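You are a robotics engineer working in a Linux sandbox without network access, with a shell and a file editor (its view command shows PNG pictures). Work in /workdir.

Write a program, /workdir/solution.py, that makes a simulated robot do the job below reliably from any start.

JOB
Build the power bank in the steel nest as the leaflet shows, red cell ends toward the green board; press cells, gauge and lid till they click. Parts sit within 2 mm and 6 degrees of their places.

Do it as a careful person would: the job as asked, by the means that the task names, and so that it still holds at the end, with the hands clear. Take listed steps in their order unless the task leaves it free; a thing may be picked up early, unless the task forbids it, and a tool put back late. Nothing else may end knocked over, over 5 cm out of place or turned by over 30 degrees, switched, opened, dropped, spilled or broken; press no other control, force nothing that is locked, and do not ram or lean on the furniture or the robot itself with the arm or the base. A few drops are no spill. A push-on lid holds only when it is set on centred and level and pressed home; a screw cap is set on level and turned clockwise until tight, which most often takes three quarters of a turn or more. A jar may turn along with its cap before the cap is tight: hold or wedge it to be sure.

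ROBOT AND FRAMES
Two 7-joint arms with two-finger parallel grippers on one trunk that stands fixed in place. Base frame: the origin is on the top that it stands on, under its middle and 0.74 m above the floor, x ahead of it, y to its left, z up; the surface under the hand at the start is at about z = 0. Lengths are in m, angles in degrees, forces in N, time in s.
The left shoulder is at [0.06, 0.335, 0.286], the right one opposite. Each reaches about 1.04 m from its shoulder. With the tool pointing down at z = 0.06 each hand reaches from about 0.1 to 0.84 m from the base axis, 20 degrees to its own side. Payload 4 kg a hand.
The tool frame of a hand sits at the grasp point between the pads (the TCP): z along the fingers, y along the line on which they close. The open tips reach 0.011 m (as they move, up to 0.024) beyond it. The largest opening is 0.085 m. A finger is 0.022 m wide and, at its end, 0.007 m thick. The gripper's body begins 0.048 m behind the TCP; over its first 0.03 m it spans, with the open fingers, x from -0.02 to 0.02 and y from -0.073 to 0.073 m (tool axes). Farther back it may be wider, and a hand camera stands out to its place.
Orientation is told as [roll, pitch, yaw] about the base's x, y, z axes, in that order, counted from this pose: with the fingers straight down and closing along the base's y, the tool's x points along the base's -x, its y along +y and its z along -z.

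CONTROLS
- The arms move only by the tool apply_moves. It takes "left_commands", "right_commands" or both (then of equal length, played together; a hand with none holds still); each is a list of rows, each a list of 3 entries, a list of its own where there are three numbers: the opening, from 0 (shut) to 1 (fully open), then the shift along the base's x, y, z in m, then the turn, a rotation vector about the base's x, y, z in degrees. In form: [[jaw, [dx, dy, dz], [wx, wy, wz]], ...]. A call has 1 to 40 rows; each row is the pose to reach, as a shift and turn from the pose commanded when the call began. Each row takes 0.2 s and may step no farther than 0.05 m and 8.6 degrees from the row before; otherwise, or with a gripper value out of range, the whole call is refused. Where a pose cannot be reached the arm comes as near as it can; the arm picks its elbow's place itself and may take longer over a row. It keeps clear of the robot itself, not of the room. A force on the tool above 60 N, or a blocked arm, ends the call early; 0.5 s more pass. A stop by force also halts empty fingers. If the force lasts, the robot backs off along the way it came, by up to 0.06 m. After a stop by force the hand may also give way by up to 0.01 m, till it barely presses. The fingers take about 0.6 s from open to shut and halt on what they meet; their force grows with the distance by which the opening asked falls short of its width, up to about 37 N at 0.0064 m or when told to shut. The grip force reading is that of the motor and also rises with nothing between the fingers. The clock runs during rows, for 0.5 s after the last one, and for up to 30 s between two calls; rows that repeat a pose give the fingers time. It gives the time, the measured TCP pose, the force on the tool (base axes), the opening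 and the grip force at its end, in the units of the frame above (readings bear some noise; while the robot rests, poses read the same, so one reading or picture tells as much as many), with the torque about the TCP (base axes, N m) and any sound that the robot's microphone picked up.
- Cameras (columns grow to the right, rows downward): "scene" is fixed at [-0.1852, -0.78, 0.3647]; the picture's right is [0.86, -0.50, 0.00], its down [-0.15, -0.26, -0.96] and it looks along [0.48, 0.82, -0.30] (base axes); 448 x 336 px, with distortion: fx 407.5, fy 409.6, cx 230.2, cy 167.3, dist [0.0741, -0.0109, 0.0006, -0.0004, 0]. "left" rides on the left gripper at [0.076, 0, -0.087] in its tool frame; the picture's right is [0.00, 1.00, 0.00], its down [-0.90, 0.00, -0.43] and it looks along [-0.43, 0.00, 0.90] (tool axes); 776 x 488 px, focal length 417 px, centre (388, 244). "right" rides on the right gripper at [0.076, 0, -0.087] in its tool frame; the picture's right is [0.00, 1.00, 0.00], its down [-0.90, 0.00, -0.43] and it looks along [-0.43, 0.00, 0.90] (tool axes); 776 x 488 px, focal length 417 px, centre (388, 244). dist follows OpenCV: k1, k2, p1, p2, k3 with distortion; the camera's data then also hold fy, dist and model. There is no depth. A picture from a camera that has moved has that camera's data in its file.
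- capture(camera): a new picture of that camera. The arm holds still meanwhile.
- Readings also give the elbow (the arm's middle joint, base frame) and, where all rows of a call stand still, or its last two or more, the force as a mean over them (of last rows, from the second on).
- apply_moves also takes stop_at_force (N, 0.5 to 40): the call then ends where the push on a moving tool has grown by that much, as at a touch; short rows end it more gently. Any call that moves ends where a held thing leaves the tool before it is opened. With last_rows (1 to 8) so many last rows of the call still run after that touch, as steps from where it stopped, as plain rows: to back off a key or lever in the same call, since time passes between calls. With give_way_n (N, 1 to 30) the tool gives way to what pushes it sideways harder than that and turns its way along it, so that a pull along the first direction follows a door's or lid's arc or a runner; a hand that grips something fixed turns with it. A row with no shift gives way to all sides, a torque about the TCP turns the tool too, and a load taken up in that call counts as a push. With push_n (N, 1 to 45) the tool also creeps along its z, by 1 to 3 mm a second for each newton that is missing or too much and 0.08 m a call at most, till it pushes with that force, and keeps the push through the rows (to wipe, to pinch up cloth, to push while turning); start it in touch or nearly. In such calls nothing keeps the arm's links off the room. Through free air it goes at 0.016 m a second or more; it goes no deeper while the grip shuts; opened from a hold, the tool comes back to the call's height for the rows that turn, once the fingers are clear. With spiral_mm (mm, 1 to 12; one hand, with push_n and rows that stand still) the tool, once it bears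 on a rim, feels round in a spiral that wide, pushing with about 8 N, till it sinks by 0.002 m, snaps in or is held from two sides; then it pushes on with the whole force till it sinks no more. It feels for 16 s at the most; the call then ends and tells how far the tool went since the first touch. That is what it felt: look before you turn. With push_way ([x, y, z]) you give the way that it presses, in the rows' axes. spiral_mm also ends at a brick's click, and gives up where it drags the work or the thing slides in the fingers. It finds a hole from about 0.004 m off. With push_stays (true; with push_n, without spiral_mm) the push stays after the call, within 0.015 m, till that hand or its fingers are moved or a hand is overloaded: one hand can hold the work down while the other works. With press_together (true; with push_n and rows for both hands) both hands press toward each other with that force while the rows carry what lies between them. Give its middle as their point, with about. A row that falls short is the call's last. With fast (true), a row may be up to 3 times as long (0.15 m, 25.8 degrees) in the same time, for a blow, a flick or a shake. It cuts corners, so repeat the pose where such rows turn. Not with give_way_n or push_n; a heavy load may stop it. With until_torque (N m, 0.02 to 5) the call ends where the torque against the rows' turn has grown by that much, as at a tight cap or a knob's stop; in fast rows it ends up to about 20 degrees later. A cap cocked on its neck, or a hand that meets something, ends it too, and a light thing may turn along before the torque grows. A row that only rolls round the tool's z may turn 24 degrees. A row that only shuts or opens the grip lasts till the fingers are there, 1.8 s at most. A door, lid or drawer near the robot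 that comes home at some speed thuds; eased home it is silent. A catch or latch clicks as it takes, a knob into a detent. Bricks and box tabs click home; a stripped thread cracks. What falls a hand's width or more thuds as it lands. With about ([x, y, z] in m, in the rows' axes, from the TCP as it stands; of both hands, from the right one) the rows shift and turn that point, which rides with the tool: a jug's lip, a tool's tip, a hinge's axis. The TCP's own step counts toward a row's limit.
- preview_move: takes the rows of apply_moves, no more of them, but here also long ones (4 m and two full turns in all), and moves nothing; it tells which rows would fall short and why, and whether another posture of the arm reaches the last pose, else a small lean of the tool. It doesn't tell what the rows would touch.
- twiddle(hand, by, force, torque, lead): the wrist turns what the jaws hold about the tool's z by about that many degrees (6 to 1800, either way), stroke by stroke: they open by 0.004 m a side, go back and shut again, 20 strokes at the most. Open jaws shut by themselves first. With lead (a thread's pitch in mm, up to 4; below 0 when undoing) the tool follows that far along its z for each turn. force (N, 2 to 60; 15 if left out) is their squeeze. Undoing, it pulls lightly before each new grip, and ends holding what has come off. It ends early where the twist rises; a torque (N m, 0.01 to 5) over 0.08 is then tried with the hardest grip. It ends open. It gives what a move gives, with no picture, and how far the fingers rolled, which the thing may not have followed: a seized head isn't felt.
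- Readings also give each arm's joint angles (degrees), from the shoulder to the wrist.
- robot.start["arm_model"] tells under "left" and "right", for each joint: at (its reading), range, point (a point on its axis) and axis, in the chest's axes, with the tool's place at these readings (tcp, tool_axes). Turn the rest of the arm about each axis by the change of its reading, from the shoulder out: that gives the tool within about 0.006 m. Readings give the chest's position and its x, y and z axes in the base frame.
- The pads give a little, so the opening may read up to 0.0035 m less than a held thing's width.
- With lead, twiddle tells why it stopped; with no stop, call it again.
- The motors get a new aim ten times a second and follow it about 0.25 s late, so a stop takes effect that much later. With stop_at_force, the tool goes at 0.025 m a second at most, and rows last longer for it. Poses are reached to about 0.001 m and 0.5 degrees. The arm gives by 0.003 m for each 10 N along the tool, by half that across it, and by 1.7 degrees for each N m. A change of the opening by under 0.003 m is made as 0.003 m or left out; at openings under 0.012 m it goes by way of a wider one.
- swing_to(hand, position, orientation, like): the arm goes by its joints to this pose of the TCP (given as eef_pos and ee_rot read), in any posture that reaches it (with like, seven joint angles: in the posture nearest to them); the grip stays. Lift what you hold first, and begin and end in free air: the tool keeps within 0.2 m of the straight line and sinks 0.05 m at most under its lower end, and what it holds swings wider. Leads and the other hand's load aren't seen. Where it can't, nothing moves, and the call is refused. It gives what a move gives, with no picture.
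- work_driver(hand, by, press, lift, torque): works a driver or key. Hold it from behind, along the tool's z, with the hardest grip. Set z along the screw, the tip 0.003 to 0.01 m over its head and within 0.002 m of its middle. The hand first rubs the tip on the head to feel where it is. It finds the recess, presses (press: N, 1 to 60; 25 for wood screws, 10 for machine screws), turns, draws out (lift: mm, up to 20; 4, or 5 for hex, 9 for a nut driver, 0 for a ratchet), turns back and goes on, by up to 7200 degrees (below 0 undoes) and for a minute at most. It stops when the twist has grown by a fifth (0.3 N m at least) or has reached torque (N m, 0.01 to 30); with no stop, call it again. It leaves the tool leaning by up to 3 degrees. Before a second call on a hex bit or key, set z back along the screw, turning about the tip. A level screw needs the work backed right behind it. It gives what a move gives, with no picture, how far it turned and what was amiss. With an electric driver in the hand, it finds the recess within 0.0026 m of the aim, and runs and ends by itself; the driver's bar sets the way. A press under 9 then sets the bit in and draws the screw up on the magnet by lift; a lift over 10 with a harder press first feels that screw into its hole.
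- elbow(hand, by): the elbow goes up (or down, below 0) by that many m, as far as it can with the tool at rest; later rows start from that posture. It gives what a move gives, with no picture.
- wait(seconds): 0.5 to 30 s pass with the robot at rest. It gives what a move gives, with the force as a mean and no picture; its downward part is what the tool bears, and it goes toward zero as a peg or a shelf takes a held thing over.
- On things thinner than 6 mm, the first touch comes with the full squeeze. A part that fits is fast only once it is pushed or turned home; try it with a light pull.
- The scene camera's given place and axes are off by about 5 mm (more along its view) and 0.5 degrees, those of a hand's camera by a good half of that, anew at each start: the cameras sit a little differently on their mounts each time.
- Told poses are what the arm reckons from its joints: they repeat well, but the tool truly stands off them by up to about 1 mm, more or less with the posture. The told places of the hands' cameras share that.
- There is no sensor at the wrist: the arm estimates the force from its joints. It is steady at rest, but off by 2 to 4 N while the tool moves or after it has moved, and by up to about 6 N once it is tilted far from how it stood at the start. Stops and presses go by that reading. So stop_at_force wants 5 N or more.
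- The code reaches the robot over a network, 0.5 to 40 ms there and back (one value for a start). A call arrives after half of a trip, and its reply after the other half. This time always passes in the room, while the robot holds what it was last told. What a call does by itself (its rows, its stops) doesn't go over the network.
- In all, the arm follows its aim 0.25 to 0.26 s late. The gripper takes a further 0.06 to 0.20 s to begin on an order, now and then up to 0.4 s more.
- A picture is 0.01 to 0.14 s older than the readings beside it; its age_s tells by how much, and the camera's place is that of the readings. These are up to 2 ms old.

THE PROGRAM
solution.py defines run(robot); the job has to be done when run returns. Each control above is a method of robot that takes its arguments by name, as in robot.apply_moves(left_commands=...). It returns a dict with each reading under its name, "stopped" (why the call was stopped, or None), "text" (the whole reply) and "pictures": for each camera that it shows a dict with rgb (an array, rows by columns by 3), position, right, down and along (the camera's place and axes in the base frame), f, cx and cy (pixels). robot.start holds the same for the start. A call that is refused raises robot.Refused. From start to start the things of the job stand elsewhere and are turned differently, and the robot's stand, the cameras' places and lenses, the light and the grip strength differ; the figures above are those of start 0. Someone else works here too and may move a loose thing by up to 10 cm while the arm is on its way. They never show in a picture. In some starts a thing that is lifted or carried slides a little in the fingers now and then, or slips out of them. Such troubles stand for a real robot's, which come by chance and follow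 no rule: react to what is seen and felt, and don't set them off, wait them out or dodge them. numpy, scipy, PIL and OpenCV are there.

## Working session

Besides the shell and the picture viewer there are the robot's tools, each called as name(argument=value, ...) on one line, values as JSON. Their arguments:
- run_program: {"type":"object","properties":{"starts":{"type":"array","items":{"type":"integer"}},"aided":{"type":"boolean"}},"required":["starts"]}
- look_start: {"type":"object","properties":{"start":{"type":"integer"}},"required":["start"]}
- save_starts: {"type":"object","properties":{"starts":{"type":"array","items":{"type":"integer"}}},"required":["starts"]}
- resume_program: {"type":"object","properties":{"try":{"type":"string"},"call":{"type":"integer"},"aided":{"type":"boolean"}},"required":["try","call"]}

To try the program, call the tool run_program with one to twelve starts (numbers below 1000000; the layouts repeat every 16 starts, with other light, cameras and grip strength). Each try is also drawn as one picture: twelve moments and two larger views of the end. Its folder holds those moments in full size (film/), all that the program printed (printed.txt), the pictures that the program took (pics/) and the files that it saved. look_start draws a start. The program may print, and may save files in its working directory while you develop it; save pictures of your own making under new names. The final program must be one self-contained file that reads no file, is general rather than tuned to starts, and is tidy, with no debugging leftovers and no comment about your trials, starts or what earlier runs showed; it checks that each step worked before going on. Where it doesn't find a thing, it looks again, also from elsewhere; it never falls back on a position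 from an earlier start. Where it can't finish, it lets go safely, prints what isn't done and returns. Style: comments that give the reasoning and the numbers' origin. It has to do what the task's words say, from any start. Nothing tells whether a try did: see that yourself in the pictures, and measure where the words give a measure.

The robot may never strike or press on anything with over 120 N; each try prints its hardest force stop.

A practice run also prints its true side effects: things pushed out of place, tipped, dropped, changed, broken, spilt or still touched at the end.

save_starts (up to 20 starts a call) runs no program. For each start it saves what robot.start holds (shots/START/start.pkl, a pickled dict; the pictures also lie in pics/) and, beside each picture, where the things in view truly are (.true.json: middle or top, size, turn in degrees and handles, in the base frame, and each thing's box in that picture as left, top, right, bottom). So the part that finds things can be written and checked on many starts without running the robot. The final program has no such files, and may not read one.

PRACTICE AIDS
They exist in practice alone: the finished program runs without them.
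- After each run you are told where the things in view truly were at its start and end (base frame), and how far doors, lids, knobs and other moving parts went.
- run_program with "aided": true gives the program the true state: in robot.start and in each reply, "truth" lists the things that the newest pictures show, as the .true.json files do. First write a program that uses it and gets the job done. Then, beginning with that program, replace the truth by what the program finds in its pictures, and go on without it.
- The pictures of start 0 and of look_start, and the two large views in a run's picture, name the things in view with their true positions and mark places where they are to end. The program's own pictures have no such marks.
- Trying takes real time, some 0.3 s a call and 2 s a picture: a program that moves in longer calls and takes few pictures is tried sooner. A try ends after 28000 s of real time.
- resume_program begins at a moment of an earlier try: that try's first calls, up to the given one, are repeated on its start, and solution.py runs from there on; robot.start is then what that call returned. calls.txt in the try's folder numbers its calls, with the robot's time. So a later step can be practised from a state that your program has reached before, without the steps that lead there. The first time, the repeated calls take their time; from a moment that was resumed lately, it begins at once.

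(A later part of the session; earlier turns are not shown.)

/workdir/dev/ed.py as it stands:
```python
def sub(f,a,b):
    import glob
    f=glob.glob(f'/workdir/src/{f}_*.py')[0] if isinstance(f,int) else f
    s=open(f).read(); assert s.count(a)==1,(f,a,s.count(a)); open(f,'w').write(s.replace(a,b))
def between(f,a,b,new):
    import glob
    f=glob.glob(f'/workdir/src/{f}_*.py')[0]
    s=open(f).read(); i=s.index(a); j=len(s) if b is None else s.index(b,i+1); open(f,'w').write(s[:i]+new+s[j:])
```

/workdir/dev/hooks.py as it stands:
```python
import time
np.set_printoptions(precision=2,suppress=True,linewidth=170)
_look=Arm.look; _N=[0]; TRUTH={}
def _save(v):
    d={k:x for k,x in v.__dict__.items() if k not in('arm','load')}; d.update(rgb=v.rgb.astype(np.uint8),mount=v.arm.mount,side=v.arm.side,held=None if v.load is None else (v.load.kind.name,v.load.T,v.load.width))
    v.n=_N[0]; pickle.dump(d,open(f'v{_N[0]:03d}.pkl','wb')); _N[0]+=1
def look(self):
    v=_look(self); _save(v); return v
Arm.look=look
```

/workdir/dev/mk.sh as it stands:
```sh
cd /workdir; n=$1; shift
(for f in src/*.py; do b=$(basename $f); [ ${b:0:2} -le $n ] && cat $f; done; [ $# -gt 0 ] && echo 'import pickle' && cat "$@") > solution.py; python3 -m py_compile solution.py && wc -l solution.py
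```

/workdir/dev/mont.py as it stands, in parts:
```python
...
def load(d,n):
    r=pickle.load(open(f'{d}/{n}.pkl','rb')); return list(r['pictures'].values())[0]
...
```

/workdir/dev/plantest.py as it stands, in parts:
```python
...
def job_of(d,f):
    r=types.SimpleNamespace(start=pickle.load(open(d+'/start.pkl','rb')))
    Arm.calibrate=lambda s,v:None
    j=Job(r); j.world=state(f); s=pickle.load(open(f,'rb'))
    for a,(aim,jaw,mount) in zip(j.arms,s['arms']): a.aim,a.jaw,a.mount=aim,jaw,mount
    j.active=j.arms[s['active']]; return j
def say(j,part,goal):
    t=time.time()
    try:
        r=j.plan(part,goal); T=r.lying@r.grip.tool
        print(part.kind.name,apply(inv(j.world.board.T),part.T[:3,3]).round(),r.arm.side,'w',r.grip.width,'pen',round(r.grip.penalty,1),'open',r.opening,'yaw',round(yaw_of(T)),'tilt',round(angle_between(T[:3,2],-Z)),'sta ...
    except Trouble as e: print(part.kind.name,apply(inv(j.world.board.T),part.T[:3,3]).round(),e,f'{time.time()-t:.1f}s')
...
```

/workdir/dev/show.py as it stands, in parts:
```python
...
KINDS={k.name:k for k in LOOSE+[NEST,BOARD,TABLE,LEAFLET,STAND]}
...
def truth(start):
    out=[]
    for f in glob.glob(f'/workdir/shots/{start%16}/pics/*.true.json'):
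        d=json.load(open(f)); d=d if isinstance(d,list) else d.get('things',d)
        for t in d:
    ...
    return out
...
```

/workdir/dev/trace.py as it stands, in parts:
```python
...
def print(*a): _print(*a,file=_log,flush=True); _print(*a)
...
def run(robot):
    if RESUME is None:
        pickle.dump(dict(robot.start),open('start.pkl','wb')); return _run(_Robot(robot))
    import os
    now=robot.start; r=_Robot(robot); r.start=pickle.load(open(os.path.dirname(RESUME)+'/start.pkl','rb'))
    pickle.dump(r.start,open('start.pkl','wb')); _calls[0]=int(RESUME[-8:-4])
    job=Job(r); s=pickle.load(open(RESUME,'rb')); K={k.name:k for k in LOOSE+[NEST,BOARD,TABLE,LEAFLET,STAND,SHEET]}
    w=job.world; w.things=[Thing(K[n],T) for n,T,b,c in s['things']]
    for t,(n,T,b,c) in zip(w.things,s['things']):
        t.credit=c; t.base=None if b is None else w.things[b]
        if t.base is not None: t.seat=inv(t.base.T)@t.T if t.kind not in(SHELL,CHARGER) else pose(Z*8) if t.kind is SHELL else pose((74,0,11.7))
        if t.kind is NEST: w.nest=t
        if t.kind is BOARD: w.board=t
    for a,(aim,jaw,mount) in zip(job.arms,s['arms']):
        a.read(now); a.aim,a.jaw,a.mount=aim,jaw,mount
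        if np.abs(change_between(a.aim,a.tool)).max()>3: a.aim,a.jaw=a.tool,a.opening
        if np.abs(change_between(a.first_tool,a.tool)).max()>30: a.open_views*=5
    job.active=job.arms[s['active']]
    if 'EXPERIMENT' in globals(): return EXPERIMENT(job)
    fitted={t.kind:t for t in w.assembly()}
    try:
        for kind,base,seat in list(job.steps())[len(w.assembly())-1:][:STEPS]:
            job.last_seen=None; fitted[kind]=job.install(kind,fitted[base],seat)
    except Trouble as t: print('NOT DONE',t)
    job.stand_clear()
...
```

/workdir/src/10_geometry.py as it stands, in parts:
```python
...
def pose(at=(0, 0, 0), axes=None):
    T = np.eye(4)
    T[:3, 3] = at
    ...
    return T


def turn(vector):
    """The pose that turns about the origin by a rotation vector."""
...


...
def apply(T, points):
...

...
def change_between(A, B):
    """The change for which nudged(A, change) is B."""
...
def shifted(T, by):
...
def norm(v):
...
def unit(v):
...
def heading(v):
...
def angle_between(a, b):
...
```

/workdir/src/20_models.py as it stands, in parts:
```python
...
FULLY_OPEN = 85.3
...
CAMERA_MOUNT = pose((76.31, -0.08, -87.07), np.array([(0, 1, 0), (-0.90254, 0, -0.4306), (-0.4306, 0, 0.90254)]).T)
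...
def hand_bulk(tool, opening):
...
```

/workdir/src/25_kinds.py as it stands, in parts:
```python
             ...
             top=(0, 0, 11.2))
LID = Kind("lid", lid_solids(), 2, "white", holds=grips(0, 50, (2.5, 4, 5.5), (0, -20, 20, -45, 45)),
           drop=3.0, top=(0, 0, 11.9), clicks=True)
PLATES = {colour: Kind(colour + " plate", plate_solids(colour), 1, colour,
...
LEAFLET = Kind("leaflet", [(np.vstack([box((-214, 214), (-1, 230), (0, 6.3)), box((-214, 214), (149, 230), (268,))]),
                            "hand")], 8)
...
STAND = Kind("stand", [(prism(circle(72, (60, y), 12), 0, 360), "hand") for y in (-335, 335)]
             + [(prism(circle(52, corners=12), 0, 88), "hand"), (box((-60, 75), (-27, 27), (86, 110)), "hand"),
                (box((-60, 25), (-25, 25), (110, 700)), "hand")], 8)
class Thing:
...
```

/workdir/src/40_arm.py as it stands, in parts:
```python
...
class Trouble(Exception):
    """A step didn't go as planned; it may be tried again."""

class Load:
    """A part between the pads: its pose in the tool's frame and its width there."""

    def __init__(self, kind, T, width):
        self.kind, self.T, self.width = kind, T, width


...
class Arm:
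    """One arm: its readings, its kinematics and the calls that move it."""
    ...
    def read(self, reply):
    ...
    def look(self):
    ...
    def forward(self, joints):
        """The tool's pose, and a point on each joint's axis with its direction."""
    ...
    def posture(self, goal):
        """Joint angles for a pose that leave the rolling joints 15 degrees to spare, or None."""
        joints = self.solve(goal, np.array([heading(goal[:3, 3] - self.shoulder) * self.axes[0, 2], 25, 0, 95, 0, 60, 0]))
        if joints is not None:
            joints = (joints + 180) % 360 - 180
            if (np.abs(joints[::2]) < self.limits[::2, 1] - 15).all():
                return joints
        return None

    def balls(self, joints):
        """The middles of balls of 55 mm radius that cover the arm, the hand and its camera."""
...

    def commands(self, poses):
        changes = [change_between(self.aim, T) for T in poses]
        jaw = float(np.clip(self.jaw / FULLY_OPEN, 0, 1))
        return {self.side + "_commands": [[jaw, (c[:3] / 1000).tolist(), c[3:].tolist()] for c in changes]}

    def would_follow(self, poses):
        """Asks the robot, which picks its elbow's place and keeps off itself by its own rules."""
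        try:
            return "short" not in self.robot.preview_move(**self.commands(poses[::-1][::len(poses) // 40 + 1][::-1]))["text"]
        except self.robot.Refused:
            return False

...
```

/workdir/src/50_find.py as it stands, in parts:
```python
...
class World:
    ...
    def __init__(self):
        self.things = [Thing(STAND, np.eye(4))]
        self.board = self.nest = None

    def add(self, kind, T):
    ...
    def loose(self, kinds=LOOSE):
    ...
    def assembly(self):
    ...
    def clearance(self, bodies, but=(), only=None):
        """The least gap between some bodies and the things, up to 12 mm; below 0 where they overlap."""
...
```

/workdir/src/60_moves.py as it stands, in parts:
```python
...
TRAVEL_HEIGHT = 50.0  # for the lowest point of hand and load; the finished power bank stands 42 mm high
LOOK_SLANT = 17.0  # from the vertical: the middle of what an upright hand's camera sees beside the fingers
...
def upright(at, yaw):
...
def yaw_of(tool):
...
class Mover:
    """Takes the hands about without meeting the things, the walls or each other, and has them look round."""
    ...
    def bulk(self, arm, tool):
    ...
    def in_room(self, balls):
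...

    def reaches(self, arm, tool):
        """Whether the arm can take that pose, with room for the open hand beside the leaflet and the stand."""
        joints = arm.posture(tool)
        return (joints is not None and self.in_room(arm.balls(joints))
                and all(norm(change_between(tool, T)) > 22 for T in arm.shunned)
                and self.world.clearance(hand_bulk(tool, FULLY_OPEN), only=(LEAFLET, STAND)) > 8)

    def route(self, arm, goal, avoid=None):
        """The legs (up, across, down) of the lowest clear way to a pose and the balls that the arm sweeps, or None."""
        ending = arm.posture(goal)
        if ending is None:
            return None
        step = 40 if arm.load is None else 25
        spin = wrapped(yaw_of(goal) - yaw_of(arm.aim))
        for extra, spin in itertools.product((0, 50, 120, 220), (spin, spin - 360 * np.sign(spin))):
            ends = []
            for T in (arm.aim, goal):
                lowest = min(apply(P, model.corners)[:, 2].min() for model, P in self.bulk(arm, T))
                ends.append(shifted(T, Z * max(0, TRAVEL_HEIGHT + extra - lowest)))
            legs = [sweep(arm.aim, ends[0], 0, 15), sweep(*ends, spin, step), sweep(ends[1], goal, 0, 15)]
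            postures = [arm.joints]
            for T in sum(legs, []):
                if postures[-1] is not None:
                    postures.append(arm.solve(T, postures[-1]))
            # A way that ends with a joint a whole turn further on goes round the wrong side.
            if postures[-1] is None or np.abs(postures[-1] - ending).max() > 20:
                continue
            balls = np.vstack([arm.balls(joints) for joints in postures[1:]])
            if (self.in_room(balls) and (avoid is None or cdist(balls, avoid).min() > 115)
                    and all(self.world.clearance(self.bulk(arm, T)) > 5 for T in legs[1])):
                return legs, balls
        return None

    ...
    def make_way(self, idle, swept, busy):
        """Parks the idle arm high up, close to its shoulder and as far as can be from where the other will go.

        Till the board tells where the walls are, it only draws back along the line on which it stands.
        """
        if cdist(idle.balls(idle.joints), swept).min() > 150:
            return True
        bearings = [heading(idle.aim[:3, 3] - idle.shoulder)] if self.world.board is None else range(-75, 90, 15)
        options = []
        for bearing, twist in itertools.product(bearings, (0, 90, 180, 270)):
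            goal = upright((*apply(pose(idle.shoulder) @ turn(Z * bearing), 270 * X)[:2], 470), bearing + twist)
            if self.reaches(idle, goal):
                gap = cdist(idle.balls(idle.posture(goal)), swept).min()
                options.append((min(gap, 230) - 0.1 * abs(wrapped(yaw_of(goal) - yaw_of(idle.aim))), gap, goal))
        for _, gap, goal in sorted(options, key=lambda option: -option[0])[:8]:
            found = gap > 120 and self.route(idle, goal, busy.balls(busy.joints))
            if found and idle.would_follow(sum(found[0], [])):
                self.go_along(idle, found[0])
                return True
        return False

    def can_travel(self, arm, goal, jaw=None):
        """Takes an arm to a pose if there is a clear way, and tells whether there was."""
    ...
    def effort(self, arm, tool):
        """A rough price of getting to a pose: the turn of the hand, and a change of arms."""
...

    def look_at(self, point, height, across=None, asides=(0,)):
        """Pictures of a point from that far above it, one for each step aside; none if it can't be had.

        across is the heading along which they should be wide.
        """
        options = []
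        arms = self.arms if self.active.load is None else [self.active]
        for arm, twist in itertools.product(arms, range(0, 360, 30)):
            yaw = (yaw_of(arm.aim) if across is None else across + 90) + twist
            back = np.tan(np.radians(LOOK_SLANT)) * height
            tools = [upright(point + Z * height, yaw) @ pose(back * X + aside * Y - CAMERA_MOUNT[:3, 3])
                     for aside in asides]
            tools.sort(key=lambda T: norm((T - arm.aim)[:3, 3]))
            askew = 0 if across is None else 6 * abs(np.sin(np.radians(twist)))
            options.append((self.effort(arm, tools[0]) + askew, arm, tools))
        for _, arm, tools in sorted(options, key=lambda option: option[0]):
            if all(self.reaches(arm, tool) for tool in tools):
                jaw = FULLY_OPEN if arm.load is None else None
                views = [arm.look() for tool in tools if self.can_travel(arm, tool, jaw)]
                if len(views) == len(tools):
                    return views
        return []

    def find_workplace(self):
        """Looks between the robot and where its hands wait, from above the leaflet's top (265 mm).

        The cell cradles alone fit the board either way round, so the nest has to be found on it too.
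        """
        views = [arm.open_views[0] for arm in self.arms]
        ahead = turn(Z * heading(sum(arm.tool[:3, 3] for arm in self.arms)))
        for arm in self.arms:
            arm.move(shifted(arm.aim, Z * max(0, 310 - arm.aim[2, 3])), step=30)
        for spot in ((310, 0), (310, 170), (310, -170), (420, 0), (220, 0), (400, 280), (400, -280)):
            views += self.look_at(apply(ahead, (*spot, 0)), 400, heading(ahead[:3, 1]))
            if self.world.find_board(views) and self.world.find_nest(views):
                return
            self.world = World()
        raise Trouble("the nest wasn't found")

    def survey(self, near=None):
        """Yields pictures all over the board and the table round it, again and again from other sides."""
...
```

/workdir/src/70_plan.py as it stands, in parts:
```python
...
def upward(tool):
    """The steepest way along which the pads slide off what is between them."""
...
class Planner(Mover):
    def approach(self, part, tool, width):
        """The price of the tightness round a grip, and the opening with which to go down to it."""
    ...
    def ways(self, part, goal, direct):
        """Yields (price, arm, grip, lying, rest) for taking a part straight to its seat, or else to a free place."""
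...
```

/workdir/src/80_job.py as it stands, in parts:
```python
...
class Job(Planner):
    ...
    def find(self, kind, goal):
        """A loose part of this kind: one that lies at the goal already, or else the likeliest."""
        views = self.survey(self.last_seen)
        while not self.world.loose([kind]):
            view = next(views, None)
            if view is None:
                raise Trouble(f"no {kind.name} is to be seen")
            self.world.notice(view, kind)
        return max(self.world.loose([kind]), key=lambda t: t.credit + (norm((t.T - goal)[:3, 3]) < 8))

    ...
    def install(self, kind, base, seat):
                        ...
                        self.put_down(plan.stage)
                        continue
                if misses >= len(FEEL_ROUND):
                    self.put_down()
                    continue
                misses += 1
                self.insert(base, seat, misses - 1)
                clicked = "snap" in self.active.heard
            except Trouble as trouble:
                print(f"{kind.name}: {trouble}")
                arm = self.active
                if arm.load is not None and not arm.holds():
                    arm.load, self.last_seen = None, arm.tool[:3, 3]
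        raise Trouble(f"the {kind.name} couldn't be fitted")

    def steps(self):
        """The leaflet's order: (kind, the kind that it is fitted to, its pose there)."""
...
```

View /workdir/pics/m.png

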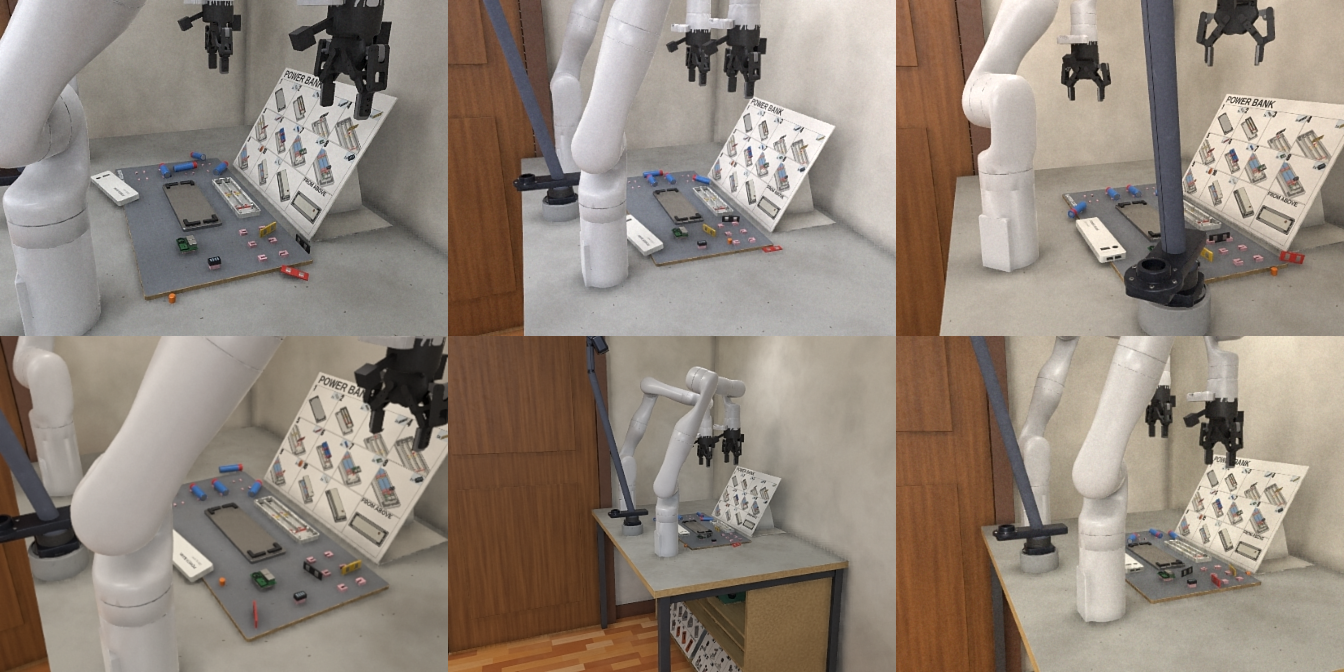

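```bash
cd /workdir; cat > /tmp/a.py <<'E'
exec(open('/workdir/dev/show.py').read())
for s in range(16):
    o=[]
    for n,p,yt in truth(s):
        d=min(norm(p[:2]-(60,y)) for y in (335,-335))
        if d<200 or norm(p[:2])<170: o.append(f"{n} ({p[0]:.0f},{p[1]:.0f},{p[2]:.0f}) d{d:.0f} y{yt[0]:.0f} t{yt[1]:.0f}")
    print(s,'; '.join(o))
r=types.SimpleNamespace(start=pickle.load(open('runs/021_start13/start.pkl','rb')))
Arm.calibrate=lambda s,v:None
a=Arm(r,'left')
for p,y in (((92.5,155.1,202.3),-135),((95,-60,202),-165),((200,160,202),-150)):
    j=a.posture(upright(p,y)); print(j,a.forward(j)[1][[1,3,5]])
E
python3 /tmp/a.py; sed -n '/^def tip_reach/,$p' src/20_models.py | head -60
```

```text
0 cell (190,217,9) d176 y1 t0; lid (166,25,14) d328 y96 t13
1 button (204,-237,14) d174 y24 t0; lid (154,40,12) d310 y-109 t7
2 red plate (208,-239,17) d176 y-175 t0; button (249,-292,14) d194 y81 t0
3 
4 button (177,-212,14) d170 y49 t0
5 lid (160,-193,13) d174 y101 t9
6 lid (177,214,14) d168 y-135 t0
7 lid (184,-319,13) d125 y-103 t5
8 
9 red plate (158,-293,7) d107 y-23 t90
10 button (162,-303,6) d107 y-44 t0
11 red plate (251,-300,17) d194 y-26 t0
12 red plate (213,-273,17) d165 y-79 t0
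13 button (206,-348,6) d147 y24 t0
14 button (152,-243,5) d130 y-90 t90
15 
[  79.02  -10.05    0.    136.94   -0.     53.12 -124.01] [[ 65.22 331.   286.1 ]
 [ 51.16 403.19 700.45]
 [ 92.7  155.13 511.8 ]]
[ 84.67  18.04   0.   105.74   0.    56.22 -99.66] [[ 65.29 330.47 286.1 ]
 [ 77.36 200.79 686.27]
 [ 95.2  -59.95 511.51]]
[ 50.17  -3.66   0.   131.88   0.    51.78 -80.17] [[ 64.08 333.44 286.1 ]
 [ 46.76 354.12 706.06]
 [199.99 160.32 511.61]]
def tip_reach(opening):
    """How far the tips stand beyond the TCP: 11 mm when open, more as their 57.5 mm links swing in."""
    return np.sqrt(57.5 ** 2 - (37 - (FULLY_OPEN - opening) / 2) ** 2) - 33


def finger_poses(opening):
    return [turn(Z * a) @ pose((0, opening / 2, tip_reach(opening))) for a in (0, 180)]


def hand_bulk(tool, opening):
    return [(FINGER_BULK, tool @ T) for T in finger_poses(opening)] + [(HAND_BULK, tool)]
```

```bash
cd /workdir; for r in runs/021_start5 runs/021_start9 runs/021_start14 runs/014* runs/015*; do grep picked $r/log.txt | awk '{printf "%s ",$NF}'; echo; done; cat > /tmp/a.py <<'E'
exec(open('/workdir/dev/show.py').read())
r=types.SimpleNamespace(start=pickle.load(open('runs/021_start13/start.pkl','rb')))
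Arm.calibrate=lambda s,v:None
a=Arm(r,'left')
for z in (20,80,200,300,470):
    print(z,[ (R,None if (j:=a.posture(upright((60+R,335,z),170))) is None else (round(j[1]),round(j[3]))) for R in (160,200,240,280,320,360,420,700,760)])
E
python3 /tmp/a.py; grep -n "HAND_BULK\|FINGER_BULK" -A3 src/20_models.py | head -30
```

```text
-2.9 0.4 21.3 9.3 -7.7 -5.7 -10.6 18.6 20.6 -3.0 5.7 11.6 -2.7 -9.0 7.5 
-7.7 -3.1 -6.7 13.0 12.2 0.7 15.4 
-6.5 -15.8 -11.3 24.2 13.1 20.9 -0.6 18.3 0.0 6.2 -3.4 


20 [(160, None), (200, None), (240, None), (280, None), (320, (34, 130)), (360, (37, 123)), (420, (40, 112)), (700, (71, 35)), (760, None)]
80 [(160, None), (200, None), (240, (18, 142)), (280, (22, 135)), (320, (25, 128)), (360, (28, 121)), (420, (33, 110)), (700, (68, 32)), (760, None)]
200 [(160, (-13, 139)), (200, (-6, 135)), (240, (-1, 130)), (280, (5, 124)), (320, (10, 118)), (360, (14, 111)), (420, (22, 101)), (700, None), (760, None)]
300 [(160, (-20, 123)), (200, (-14, 120)), (240, (-8, 115)), (280, (-3, 111)), (320, (3, 105)), (360, (8, 99)), (420, (16, 89)), (700, None), (760, None)]
470 [(160, (-19, 91)), (200, (-14, 88)), (240, (-9, 85)), (280, (-3, 80)), (320, (2, 75)), (360, (8, 68)), (420, (16, 57)), (700, None), (760, None)]
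116:FINGER_BULK = Model([(prism(PAD, 0.13, 7.63)[:, [0, 2, 1]], "pad")] + [(link, "hand") for link in LINKS], 1.5)
117-FULLY_OPEN = 85.3
118-FINGERS_DOWN = np.diag([-1.0, 1.0, -1.0])  # the tool's axes at the orientation [0, 0, 0]
119-# The camera in the tool frame, from the task's figures; its columns are right, down and along.
--
122:HAND_BULK = Model([(corners, "hand") for corners in (
123-    box((-20, 20), (-73, 73), (-48, -78)), prism(rounded(40, 62, 25, pieces=2), -78, -140),
124-    prism(circle(50, corners=12), -140, -350), apply(CAMERA_MOUNT, box((-24, 24), (-24, 24), (2, -28))),
125-    box((30, 85), (-24, 24), (-100, -150)))], 8)
--
138:    return [(FINGER_BULK, tool @ T) for T in finger_poses(opening)] + [(HAND_BULK, tool)]grep: runs/014_start2/log.txt: No such file or directory
grep: runs/015_start2/log.txt: No such file or directory
```

```bash
cd /workdir; cat > /tmp/e.py <<'E'
exec(open('/workdir/dev/ed.py').read())
between(40,'    def commands(self, poses):','    def would_follow','''    def commands(self, poses):
        """The rows for these poses. Past half a turn a rotation vector has to grow on instead of flipping."""
        rows, last = [], np.zeros(3)
        for T in poses:
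            change = change_between(self.aim, T)
            last = min(change[3:], change[3:] - 360 * unit(change[3:] + 1e-9), key=lambda v: norm(v - last))
            rows.append([float(np.clip(self.jaw / FULLY_OPEN, 0, 1)), (change[:3] / 1000).tolist(), last.tolist()])
        return {self.side + "_commands": rows}

''')
sub(40,'''        """Joint angles for a pose that leave the rolling joints 15 degrees to spare, or None."""''','''        """Joint angles for a pose that leave the rolling joints 15 degrees to spare, or None.

        The upper arm mustn't lean back, for from there the robot may swing the elbow out to any side.
        """''')
sub(40,'''            if (np.abs(joints[::2]) < self.limits[::2, 1] - 15).all():''','''            if (np.abs(joints[::2]) < self.limits[::2, 1] - 15).all() and joints[1] > -2:''')
sub(60,'270 * X)[:2], 470)','300 * X)[:2], 470)')
between(60,'    def reaches(self, arm, tool):','    def route(','''    def lifted(self, bodies, tool, height, way=Z):
        """The tool's pose, shifted if need be so that all of these bodies are above that height."""
        lowest = min(apply(T, model.corners)[:, 2].min() for model, T in bodies)
        return shifted(tool, way * max(0, height - lowest) / way[2])

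    def reaches(self, arm, tool):
        """Whether the arm can take that pose, with room for the open hand beside the leaflet and the stand."""
        joints, hand = arm.posture(tool), hand_bulk(tool, FULLY_OPEN)
        return (joints is not None and self.in_room(arm.balls(joints))
                and all(norm(change_between(tool, T)) > 22 for T in arm.shunned)
                and self.world.clearance(hand, only=[LEAFLET]) > 8 and self.world.clearance(hand, only=[STAND]) > 1)

''')
sub(60,'''            ends = []
            for T in (arm.aim, goal):
                lowest = min(apply(P, model.corners)[:, 2].min() for model, P in self.bulk(arm, T))
                ends.append(shifted(T, Z * max(0, TRAVEL_HEIGHT + extra - lowest)))
''','''            ends = [self.lifted(self.bulk(arm, T), T, TRAVEL_HEIGHT + extra) for T in (arm.aim, goal)]
''')
sub(60,'''self.world.clearance(self.bulk(arm, T)) > 5 for T in legs[1])):''','''self.world.clearance(self.bulk(arm, T)) > 5 for T in legs[1][:-1])):''')
between(60,'    def look_at(','    def find_workplace','''    def look_at(self, point, height, across=None, asides=(0,)):
        """Pictures of a point from that far above it, one for each step aside; none if they can't be had.

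        across is the heading along which they should be wide. Where there is no room above the point,
        the hand leans toward the board's middle.
        """
        options = []
        arms = self.arms if self.active.load is None else [self.active]
        leans = (0,) if self.world.board is None else (0, 15, 30)
        for arm, twist, lean in itertools.product(arms, range(0, 360, 30), leans):
            yaw = (yaw_of(arm.aim) if across is None else across + 90) + twist
            back = np.tan(np.radians(LOOK_SLANT)) * height
            toward = heading(self.world.board.T[:3, 3] - point) if lean else 0
            frame = pose(point) @ turn(apply(turn(Z * toward), Y * lean))
            tools = [frame @ upright(Z * height, yaw) @ pose(back * X + aside * Y - CAMERA_MOUNT[:3, 3])
                     for aside in asides]
            tools = [self.lifted(hand_bulk(T, FULLY_OPEN), T, TRAVEL_HEIGHT, frame[:3, 2]) for T in tools]
            tools.sort(key=lambda T: norm((T - arm.aim)[:3, 3]))
            askew = 0 if across is None else 6 * abs(np.sin(np.radians(twist)))
            options.append((self.effort(arm, tools[0]) + askew + 0.4 * lean, arm, tools))
        for _, arm, tools in sorted(options, key=lambda option: option[0]):
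            if all(self.reaches(arm, tool) for tool in tools):
                jaw = FULLY_OPEN if arm.load is None else None
                views = [arm.look() for tool in tools if self.can_travel(arm, tool, jaw)]
                if len(views) == len(tools):
                    return views
        return []

''')
E
python3 /tmp/e.py; sed -n 1,200p src/10_geometry.py | grep -n "^def \|^class \|^[A-Z_]* =" | head -50; sed -n '/^def unit/,/^def heading/p' src/10_geometry.py | head -70
```

```text
16:def pose(at=(0, 0, 0), axes=None):
24:def turn(vector):
29:def turn_of(T):
33:def inv(T):
37:def apply(T, points):
41:def nudged(T, change):
46:def change_between(A, B):
51:def shifted(T, by):
55:def norm(v):
59:def unit(v):
63:def heading(v):
67:def angle_between(a, b):
71:def rounded(half_x, half_y, radius=0.0, at=(0, 0), pieces=4):
81:def circle(radius, at=(0, 0), corners=24):
86:def loft(*layers):
91:def prism(outline, low, high):
95:def box(xs, ys, zs):
99:def wall(outer, inner, low, high):
105:class Model:
def unit(v):
    return v / np.maximum(norm(v), 1e-9)[..., None]


def heading(v):
```

```bash
cd /workdir; cat > /tmp/e.py <<'E'
exec(open('/workdir/dev/ed.py').read())
between(60,'    def reaches(self, arm, tool):','    def route(','''    def keeps_off(self, bodies, gap, only=None):
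        """Whether these bodies leave that gap to the things; the stand's shape has its own gap built in."""
        stand = self.world.stand
        return self.world.clearance(bodies, [stand], only) > gap and self.world.clearance(bodies, only=[STAND]) > 0

    def reaches(self, arm, tool):
        """Whether the arm can take that pose, with room for the open hand beside the leaflet and the stand."""
        joints = arm.posture(tool)
        return (joints is not None and self.in_room(arm.balls(joints))
                and all(norm(change_between(tool, T)) > 22 for T in arm.shunned)
                and self.keeps_off(hand_bulk(tool, FULLY_OPEN), 8, [LEAFLET]))

''')
sub(60,'''self.world.clearance(self.bulk(arm, T)) > 5 for T in legs[1][:-1])):''','''self.keeps_off(self.bulk(arm, T), 5) for T in legs[1])):''')
sub(50,'''        self.things = [Thing(STAND, np.eye(4))]
''','''        self.things = []
        self.stand = self.add(STAND, np.eye(4))
''')
sub(25,'''(0, -20, 20, -45, 45)),
           drop=3.0''','''(0, -20, 20, -45, 45, -60, 60)),
           drop=3.0''')
sub(80,'''        views = self.survey(self.last_seen)
        while not self.world.loose([kind]):
            view = next(views, None)
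            if view is None:
                raise Trouble(f"no {kind.name} is to be seen")''','''        views = itertools.chain(self.survey(self.last_seen), self.survey())
        while not self.world.loose([kind]):
            view = next(views, None)
            if view is None:
                raise DeadEnd(f"no {kind.name} is to be seen")''')
sub(80,'''        raise Trouble(f"the {kind.name} couldn't be fitted")''','''        raise DeadEnd(f"the {kind.name} couldn't be fitted")''')
sub(80,'''    except Trouble as trouble:
        left =''','''    except (Trouble, DeadEnd) as trouble:
        left =''')
sub(40,'''class Load:''','''class DeadEnd(Exception):
    """All that could be tried has failed."""


class Load:''')
E
python3 /tmp/e.py; sed -i 's/    except Trouble as t: print(.NOT DONE/    except (Trouble,DeadEnd) as t: print('"'"'NOT DONE/' dev/trace.py; sed -i 's/        if t.kind is BOARD: w.board=t/        if t.kind is BOARD: w.board=t\n        if t.kind is STAND: w.stand=t/' dev/trace.py dev/show.py; grep -n "NOT DONE\|w.stand" dev/trace.py dev/show.py; cat > /tmp/a.py <<'E'
exec(open('/workdir/dev/plantest.py').read())
for d,name in (('runs/021_start5','lid'),('runs/021_start9','red plate'),('runs/021_start14','button')):
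    f=sorted(glob.glob(d+'/state*.pkl'))[-1]; j=job_of(d,f)
    K=KINDS[name]; parts=j.world.loose([K]); print(f,len(parts))
    for part in parts:
        Mover.can_travel=lambda s,arm,T,jaw=None:print('   go',arm.side,T[:3,3],round(yaw_of(T)),round(angle_between(T[:3,2],-Z))) or True
        Arm.look=lambda s:1
        t=time.time(); j.look_at(part.T[:3,3],145+K.model.high.max(),asides=(-45,45)); print(time.time()-t)
        fitted={t.kind:t for t in j.world.assembly()}
        kind,base,seat=[s for s in j.steps() if s[0] is K][0]
        say(j,part,fitted[base].T@seat)
E
OMP_NUM_THREADS=1 python3 /tmp/a.py
```

```text
dev/trace.py:76:        if t.kind is STAND: w.stand=t
dev/trace.py:87:    except (Trouble,DeadEnd) as t: print('NOT DONE',t)
dev/show.py:36:        if t.kind is STAND: w.stand=t
runs/021_start5/state0964.pkl 1
   go left [ 163.69 -148.15  159.54] 0 0
   go left [ 163.59 -238.15  159.54] 0 0
0.016673564910888672
lid [ 129. -153.    7.] left w 50 pen 0 open 64 yaw -259 tilt 9 stage None tight 0.0 0.0s
runs/021_start9/state0382.pkl 1
   go left [ 121.56 -264.47   87.16] -135 15
   go left [ 185.47 -327.67   91.77] -135 15
0.08661055564880371
red plate [ 232. -154.    4.] the fingers can't get at the red plate 1.1s
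runs/021_start14/state0758.pkl 1
   go left [ 160.4  -285.18   76.64] -149 15
   go left [ 114.79 -207.93   69.36] -149 15
0.0729665756225586
button [ 180. -161.    4.] left w 10 pen 4.5 open 24 yaw -179 tilt 33 stage (array([ 393., -104.,   14.]), 0) tight 0.0 1.6s
```

```bash
cd /workdir; cat > /tmp/a.py <<'E'
exec(open('/workdir/dev/plantest.py').read())
d='runs/021_start9'; f=sorted(glob.glob(d+'/state*.pkl'))[-1]; j=job_of(d,f)
K=KINDS['red plate']; part=j.world.loose([K])[0]; print(part.T, j.world.board.T)
fitted={t.kind:t for t in j.world.assembly()}
kind,base,seat=[s for s in j.steps() if s[0] is K][0]
goal=fitted[base].T@seat
seen=set()
for price,arm,grip,lying,rest in sorted(j.ways(part,goal,False),key=lambda o:o[0]):
    T=lying@grip.tool; G=shifted(T,upward(T)*38); hb=hand_bulk(T,grip.width)
    key=(arm.side,round(yaw_of(T)),round(angle_between(T[:3,2],-Z)),round(heading(-T[:3,2])))
    if key in seen or arm.side=='right': continue
    seen.add(key)
    hit=sorted((round(j.world.clearance(hb,[part],only=[t.kind]),1),t.kind.name) for t in j.world.things if t is not part)[:2]
    print(round(price,1),key,'ik',arm.posture(T) is not None,'room',round(j.world.clearance(hand_bulk(G,FULLY_OPEN),only=(LEAFLET,STAND)),1),'app',np.round(j.approach(part,T,grip.width),1),[(float(a),b) for a,b in hit])
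from PIL import Image
Image.open('shots/9/pics/000_scene.png').resize((896,672),3).save('pics/m.png')
E
OMP_NUM_THREADS=1 python3 /tmp/a.py
```

```text
[[   0.24   -0.88    0.4   159.27]
 [  -0.09    0.39    0.92 -296.25]
 [  -0.97   -0.26    0.02    5.54]
 [   0.      0.      0.      1.  ]] [[ -0.     1.     0.   313.6 ]
 [ -1.    -0.     0.   -64.47]
 [  0.    -0.     1.     1.8 ]
 [  0.     0.     0.     1.  ]]
49.0 ('left', -114, 15, 158) ik False room -47.8 app [ inf 58.7] [(-48.1, 'stand'), (-4.9, 'table')]
51.0 ('left', 66, 15, 158) ik True room -67.4 app [ inf 58.7] [(-62.0, 'stand'), (-4.9, 'table')]
51.6 ('left', -114, 56, 76) ik True room 7.3 app [ inf 58.7] [(-14.7, 'table'), (-10.0, 'lid')]
53.5 ('left', 66, 56, 76) ik False room 7.3 app [ inf 58.7] [(-3.0, 'table'), (2.5, 'job board')]
71.7 ('left', -114, 26, 99) ik False room -1.9 app [ inf 58.7] [(-3.5, 'table'), (1.7, 'stand')]
73.6 ('left', 66, 26, 99) ik False room -54.0 app [ inf 58.7] [(-50.8, 'stand'), (-3.5, 'table')]
77.4 ('left', -114, 27, -146) ik False room -63.8 app [ inf 58.7] [(-64.9, 'stand'), (-3.6, 'table')]
79.4 ('left', 66, 27, -146) ik True room -63.8 app [ inf 58.7] [(-64.9, 'stand'), (-3.6, 'table')]
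```

```bash
cd /workdir; bash dev/mk.sh 99 dev/hooks.py dev/trace.py
```

```text
1854 solution.py
```

run_program(starts=[9,14,13,7], aided=true)

```text
start 9: the program ran to its end; ended at 590 s after 445 calls; force stops 0; side effects: none; picture: runs/023_start9/film.png
truly, at the start (base frame, m): power bank shell middle [0.431, -0.078, 0.016], turned -90.0 degrees; black contact plate middle [0.382, -0.008, 0.017], turned 18.0 degrees; yellow contact plate middle [0.383, -0.277, 0.017], turned 102.0 degrees; red contact plate middle [0.158, -0.293, 0.007], turned -23.0 degrees; charger board middle [0.258, -0.229, 0.02], turned 0.0 degrees; push button middle [0.329, -0.332, 0.014], turned 141.0 degrees; round cell middle [0.304, 0.142, 0.017], turned -169.0 degrees; round cell middle [0.389, 0.149, 0.017], turned -94.0 degrees; round cell middle [0.394, 0.046, 0.017], turned 3.0 degrees; round cell middle [0.195, 0.178, 0.017], turned 168.0 degrees; charge gauge middle [0.288, -0.299, 0.02], turned -90.0 degrees; power bank lid middle [0.161, -0.066, 0.013], turned 107.0 degrees; power bank leaflet middle [0.577, -0.084, 0.133], turned -89.0 degrees; assembly nest middle [0.305, -0.064, 0.015], turned -90.0 degrees; battery job board middle [0.313, -0.064, 0.008], turned -90.0 degrees
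truly, at the end (base frame, m): power bank shell middle [0.305, -0.064, 0.024], turned -90.0 degrees; black contact plate middle [0.306, 0.024, 0.027], turned 90.0 degrees; yellow contact plate middle [0.306, -0.046, 0.026], turned -90.0 degrees; red contact plate middle [0.157, -0.293, 0.007], turned -24.0 degrees; charger board middle [0.258, -0.229, 0.02], turned 0.0 degrees; push button middle [0.329, -0.332, 0.014], turned 141.0 degrees; round cell middle [0.389, 0.149, 0.017], turned -93.0 degrees; round cell middle [0.394, 0.046, 0.017], turned 3.0 degrees; round cell middle [0.195, 0.178, 0.017], turned 168.0 degrees; charge gauge middle [0.288, -0.299, 0.02], turned -90.0 degrees; power bank lid middle [0.161, -0.066, 0.013], turned 107.0 degrees; assembly nest middle [0.305, -0.064, 0.015], turned -90.0 degrees; battery job board middle [0.313, -0.064, 0.008], turned -90.0 degrees
black plate: stopped in row 2 (left hand): the held thing left the tool; the commanded pose is now the measured one
red plate: the fingers can't get at the red plate
red plate: the fingers can't get at the red plate
red plate: the fingers can't get at the red plate
red plate: the fingers can't get at the red plate
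red plate: the fingers can't get at the red plate
red plate: the fingers can't get at the red plate
red plate: the fingers can't get at the red plate
red plate: the fingers can't get at the red plate
red plate: the fingers can't get at the red plate
red plate: the fingers can't get at the red plate
red plate: the fingers can't get at the red plate
red plate: the fingers can't get at the red plate
red plate: the fingers can't get at the red plate
red plate: the fingers can't get at the red plate
red plate: the fingers can't get at the red plate
red plate: the fingers can't get at the red plate
Stopped because the red plate couldn't be fitted. Not fitted: red plate, cell, cell, cell, cell, charger board, gauge, button, lid.

start 14: the program ran to its end; ended at 1135 s after 885 calls; force stops 0; side effects: none; picture: runs/023_start14/film.png
truly, at the start (base frame, m): power bank shell middle [0.411, -0.064, 0.016], turned -90.0 degrees; black contact plate middle [0.318, -0.215, 0.017], turned -128.0 degrees; yellow contact plate middle [0.448, -0.275, 0.017], turned -106.0 degrees; red contact plate middle [0.357, -0.33, 0.017], turned 51.0 degrees; charger board middle [0.258, -0.229, 0.02], turned 0.0 degrees; push button middle [0.152, -0.243, 0.005], turned -90.0 degrees; round cell middle [0.452, 0.111, 0.017], turned 79.0 degrees; round cell middle [0.349, 0.131, 0.017], turned 90.0 degrees; round cell middle [0.289, 0.131, 0.017], turned 90.0 degrees; round cell middle [0.294, 0.295, 0.009], turned 32.0 degrees; charge gauge middle [0.288, -0.299, 0.02], turned -90.0 degrees; power bank lid middle [0.195, 0.141, 0.014], turned -110.0 degrees; power bank leaflet middle [0.58, -0.064, 0.133], turned -90.0 degrees; assembly nest middle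 [0.305, -0.064, 0.015], turned -90.0 degrees; battery job board middle [0.313, -0.064, 0.008], turned -90.0 degrees
truly, at the end (base frame, m): power bank shell middle [0.306, -0.063, 0.024], turned -90.0 degrees; black contact plate middle [0.306, 0.025, 0.026], turned 90.0 degrees; yellow contact plate middle [0.306, -0.046, 0.026], turned 90.0 degrees; push button middle [0.318, -0.131, 0.035], turned -32.0 degrees; round cell middle [0.317, -0.081, 0.027], turned -90.0 degrees; round cell middle [0.295, -0.011, 0.027], turned -90.0 degrees; round cell middle [0.317, -0.011, 0.027], turned -90.0 degrees; round cell middle [0.295, -0.081, 0.027], turned -90.0 degrees; charge gauge middle [0.299, -0.13, 0.033], turned -90.0 degrees; power bank lid middle [0.306, -0.063, 0.033], turned -90.0 degrees; assembly nest middle [0.305, -0.064, 0.015], turned -90.0 degrees; battery job board middle [0.313, -0.064, 0.008], turned -90.0 degrees; power bank leaflet middle [0.58, -0.064, 0.133], turned -90.0 degrees
The power bank is built.

start 13: the program ran to its end; ended at 1417 s after 1079 calls; force stops 0; side effects: none; picture: runs/023_start13/film.png
truly, at the start (base frame, m): power bank shell middle [0.411, -0.064, 0.016], turned -90.0 degrees; black contact plate middle [0.464, -0.284, 0.009], turned 3.0 degrees; yellow contact plate middle [0.418, -0.23, 0.017], turned 115.0 degrees; red contact plate middle [0.41, -0.352, 0.006], turned 144.0 degrees; charger board middle [0.258, -0.229, 0.02], turned 0.0 degrees; push button middle [0.206, -0.348, 0.006], turned 24.0 degrees; round cell middle [0.434, 0.102, 0.017], turned 49.0 degrees; round cell middle [0.345, 0.139, 0.017], turned 11.0 degrees; round cell middle [0.289, 0.131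, 0.017], turned 90.0 degrees; round cell middle [0.403, 0.219, 0.015], turned 103.0 degrees; charge gauge middle [0.288, -0.299, 0.02], turned -90.0 degrees; power bank lid middle [0.156, 0.08, 0.012], turned 106.0 degrees; power bank leaflet middle [0.58, -0.064, 0.133], turned -90.0 degrees; assembly nest middle [0.305, -0.064, 0.015], turned -90.0 degrees; battery job board middle [0.313, -0.064, 0.008], turned -90.0 degrees
truly, at the end (base frame, m): power bank shell middle [0.306, -0.064, 0.024], turned -90.0 degrees; charger board middle [0.306, -0.139, 0.032], turned -90.0 degrees; push button middle [0.318, -0.131, 0.035], turned 99.0 degrees; charge gauge middle [0.299, -0.131, 0.033], turned -90.0 degrees; power bank lid middle [0.306, -0.064, 0.033], turned -90.0 degrees; assembly nest middle [0.305, -0.064, 0.015], turned -90.0 degrees; battery job board middle [0.313, -0.064, 0.008], turned -90.0 degrees; power bank leaflet middle [0.58, -0.064, 0.133], turned -90.0 degrees
red plate: stopped in row 3 (right hand): the held thing left the tool; the commanded pose is now the measured one
red plate: the left arm has no clear way
red plate: the fingers didn't close on the red plate
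gauge: the gauge stopped 3.0 mm above its seat
The power bank is built.

start 7: the program ran to its end; ended at 1189 s after 969 calls; force stops 0; side effects: none; picture: runs/023_start7/film.png
truly, at the start (base frame, m): power bank shell middle [0.411, -0.064, 0.016], turned -90.0 degrees; black contact plate middle [0.449, 0.095, 0.017], turned -28.0 degrees; yellow contact plate middle [0.307, -0.222, 0.017], turned 178.0 degrees; red contact plate middle [0.39, -0.326, 0.017], turned 25.0 degrees; charger board middle [0.258, -0.229, 0.02], turned 0.0 degrees; push button middle [0.161, -0.156, 0.006], turned 41.0 degrees; round cell middle [0.409, 0.131, 0.017], turned -90.0 degrees; round cell middle [0.349, 0.131, 0.017], turned 90.0 degrees; round cell middle [0.289, 0.131, 0.017], turned 90.0 degrees; round cell middle [0.309, 0.265, 0.009], turned 126.0 degrees; charge gauge middle [0.288, -0.299, 0.02], turned -90.0 degrees; power bank lid middle [0.184, -0.319, 0.013], turned -103.0 degrees; power bank leaflet middle [0.575, -0.062, 0.133], turned -90.0 degrees; assembly nest middle [0.305, -0.064, 0.015], turned -90.0 degrees; battery job board middle [0.313, -0.064, 0.008], turned -90.0 degrees
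truly, at the end (base frame, m): power bank shell middle [0.306, -0.065, 0.024], turned -90.0 degrees; charger board middle [0.306, -0.138, 0.032], turned -90.0 degrees; push button middle [0.318, -0.131, 0.035], turned -135.0 degrees; charge gauge middle [0.299, -0.131, 0.033], turned -90.0 degrees; power bank lid middle [0.306, -0.065, 0.033], turned -90.0 degrees; assembly nest middle [0.305, -0.064, 0.015], turned -90.0 degrees; battery job board middle [0.313, -0.064, 0.008], turned -90.0 degrees; power bank leaflet middle [0.575, -0.062, 0.133], turned -90.0 degrees
yellow plate: stopped in row 4 (left hand): the held thing left the tool; the commanded pose is now the measured one
cell: stopped in row 9 (left hand): the arm was blocked (upper arm on something outside); the commanded pose is now the measured one
cell: stopped in row 5 (right hand): the held thing left the tool; the commanded pose is now the measured one
cell: stopped in row 3 (left hand): the arm was blocked (upper arm on something outside); the commanded pose is now the measured one
cell: stopped in row 4 (left hand): the arm was blocked (upper arm on something outside); the commanded pose is now the measured one
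cell: stopped in row 3 (left hand): the arm was blocked (upper arm on something outside); the commanded pose is now the measured one
cell: stopped in row 2 (left hand): the arm was blocked (upper arm on something outside); the commanded pose is now the measured one
button: the button isn't where it was
button: the button isn't where it was
button: the button isn't where it was
lid: the left arm has no clear way
lid: stopped in row 8 (left hand): the held thing left the tool; the commanded pose is now the measured one
The power bank is built.
```

```bash
cd /workdir; grep -v ' ref ' runs/023_start7/log.txt | grep -B7 -A3 -m3 'upper arm' | sed -E 's/ +/ /g' | cut -c1-170 | head -40; grep -n '!!' runs/023_start7/log.txt | cut -c1-120
```

```text
[273 v32 52s] load 30 0.45 [ 0.83 -0.04 -0.46 -0.88 -0. 0.2 ] 1.22 true-est [-0.7 -0.1 1.2] yaw -90.0 tilt 2
[283 v32 53s] lower () {'force': 4} short 0.31 F [-0.8 0.4 0.5] open 3.2 
[295 v34 55s] fits 1 [(324, 0.67, 0)]
[295 v34 55s] fits 2 [(324, 0.67, 0), (323, 0.66, 0)]
[295 v34 56s] seen red plate at [ 305.4 -116.8 26. ] in nest [52.57 0.05 18.3 ] [-0.1 -0.1 -0. ] right true-est [-0.4 -0.2 0. ] yaw -90.0 tilt 0
[295 v34 56s] DONE red plate
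[295 v34 56s] ===== cell
[297 v34 56s] !! stopped in row 9 (left hand): the arm was blocked (upper arm on something outside); the commanded pose is now the measured one None
cell: stopped in row 9 (left hand): the arm was blocked (upper arm on something outside); the commanded pose is now the measured one
[305 v36 56s] fits 1 [(542, 0.71, 6)]
[305 v36 56s] fits 4 [(551, 0.72, 6), (551, 0.72, 6), (386, 0.56, 5), (385, 0.56, 5)]
[305 v36 57s] seen cell at [409. 130.9 16.7] in nest [-195.17 103.44 8.47] [-0.1 -0.1 0. ] right true-est [-0. 0.1 0.3] yaw -90.0 tilt 3
--
[449 v52 70s] fits 4 [(575, 0.74, 1), (572, 0.74, 1), (432, 0.58, 2), (430, 0.58, 2)]
[449 v52 70s] seen cell at [289.2 130.7 17.1] in nest [-194.43 -16.68 9.14] [ 0. -0.3 179.9] right true-est [-0.2 0.3 -0.1] yaw 90.0 tilt 3
[449 v52 70s] plan right w 18.12 pen 0 open 32.120000000000005 yaw 90 tilt 0 stage None
[453 v53 70s] last look 0.77 [-0.36 0.08 -0.01 -0.18 0. -0.03]
[461 v53 70s] lower () {'force': 5, 'step': 5} short -0.26 F [-0.8 -0.6 -0.7] open 32.4 snap
[463 v53 70s] !! stopped in row 5 (right hand): the held thing left the tool; the commanded pose is now the measured one None
cell: stopped in row 5 (right hand): the held thing left the tool; the commanded pose is now the measured one
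[465 v53 71s] !! stopped in row 3 (left hand): the arm was blocked (upper arm on something outside); the commanded pose is now the measured one None
cell: stopped in row 3 (left hand): the arm was blocked (upper arm on something outside); the commanded pose is now the measured one
[467 v53 71s] !! stopped in row 4 (left hand): the arm was blocked (upper arm on something outside); the commanded pose is now the measured one None
cell: stopped in row 4 (left hand): the arm was blocked (upper arm on something outside); the commanded pose is now the measured one
51:[174 v21 45s] !! stopped in row 4 (left hand): the held thing left the tool; the commanded pose is now the measured o
91:[297 v34 56s] !! stopped in row 9 (left hand): the arm was blocked (upper arm on something outside); the commanded po
149:[463 v53 70s] !! stopped in row 5 (right hand): the held thing left the tool; the commanded pose is now the measured
151:[465 v53 71s] !! stopped in row 3 (left hand): the arm was blocked (upper arm on something outside); the commanded p
153:[467 v53 71s] !! stopped in row 4 (left hand): the arm was blocked (upper arm on something outside); the commanded p
155:[474 v54 71s] !! stopped in row 3 (left hand): the arm was blocked (upper arm on something outside); the commanded p
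157:[480 v55 71s] !! stopped in row 2 (left hand): the arm was blocked (upper arm on something outside); the commanded p
306:[874 v108 132s] !! stopped in row 8 (left hand): the held thing left the tool; the commanded pose is now the measure
```

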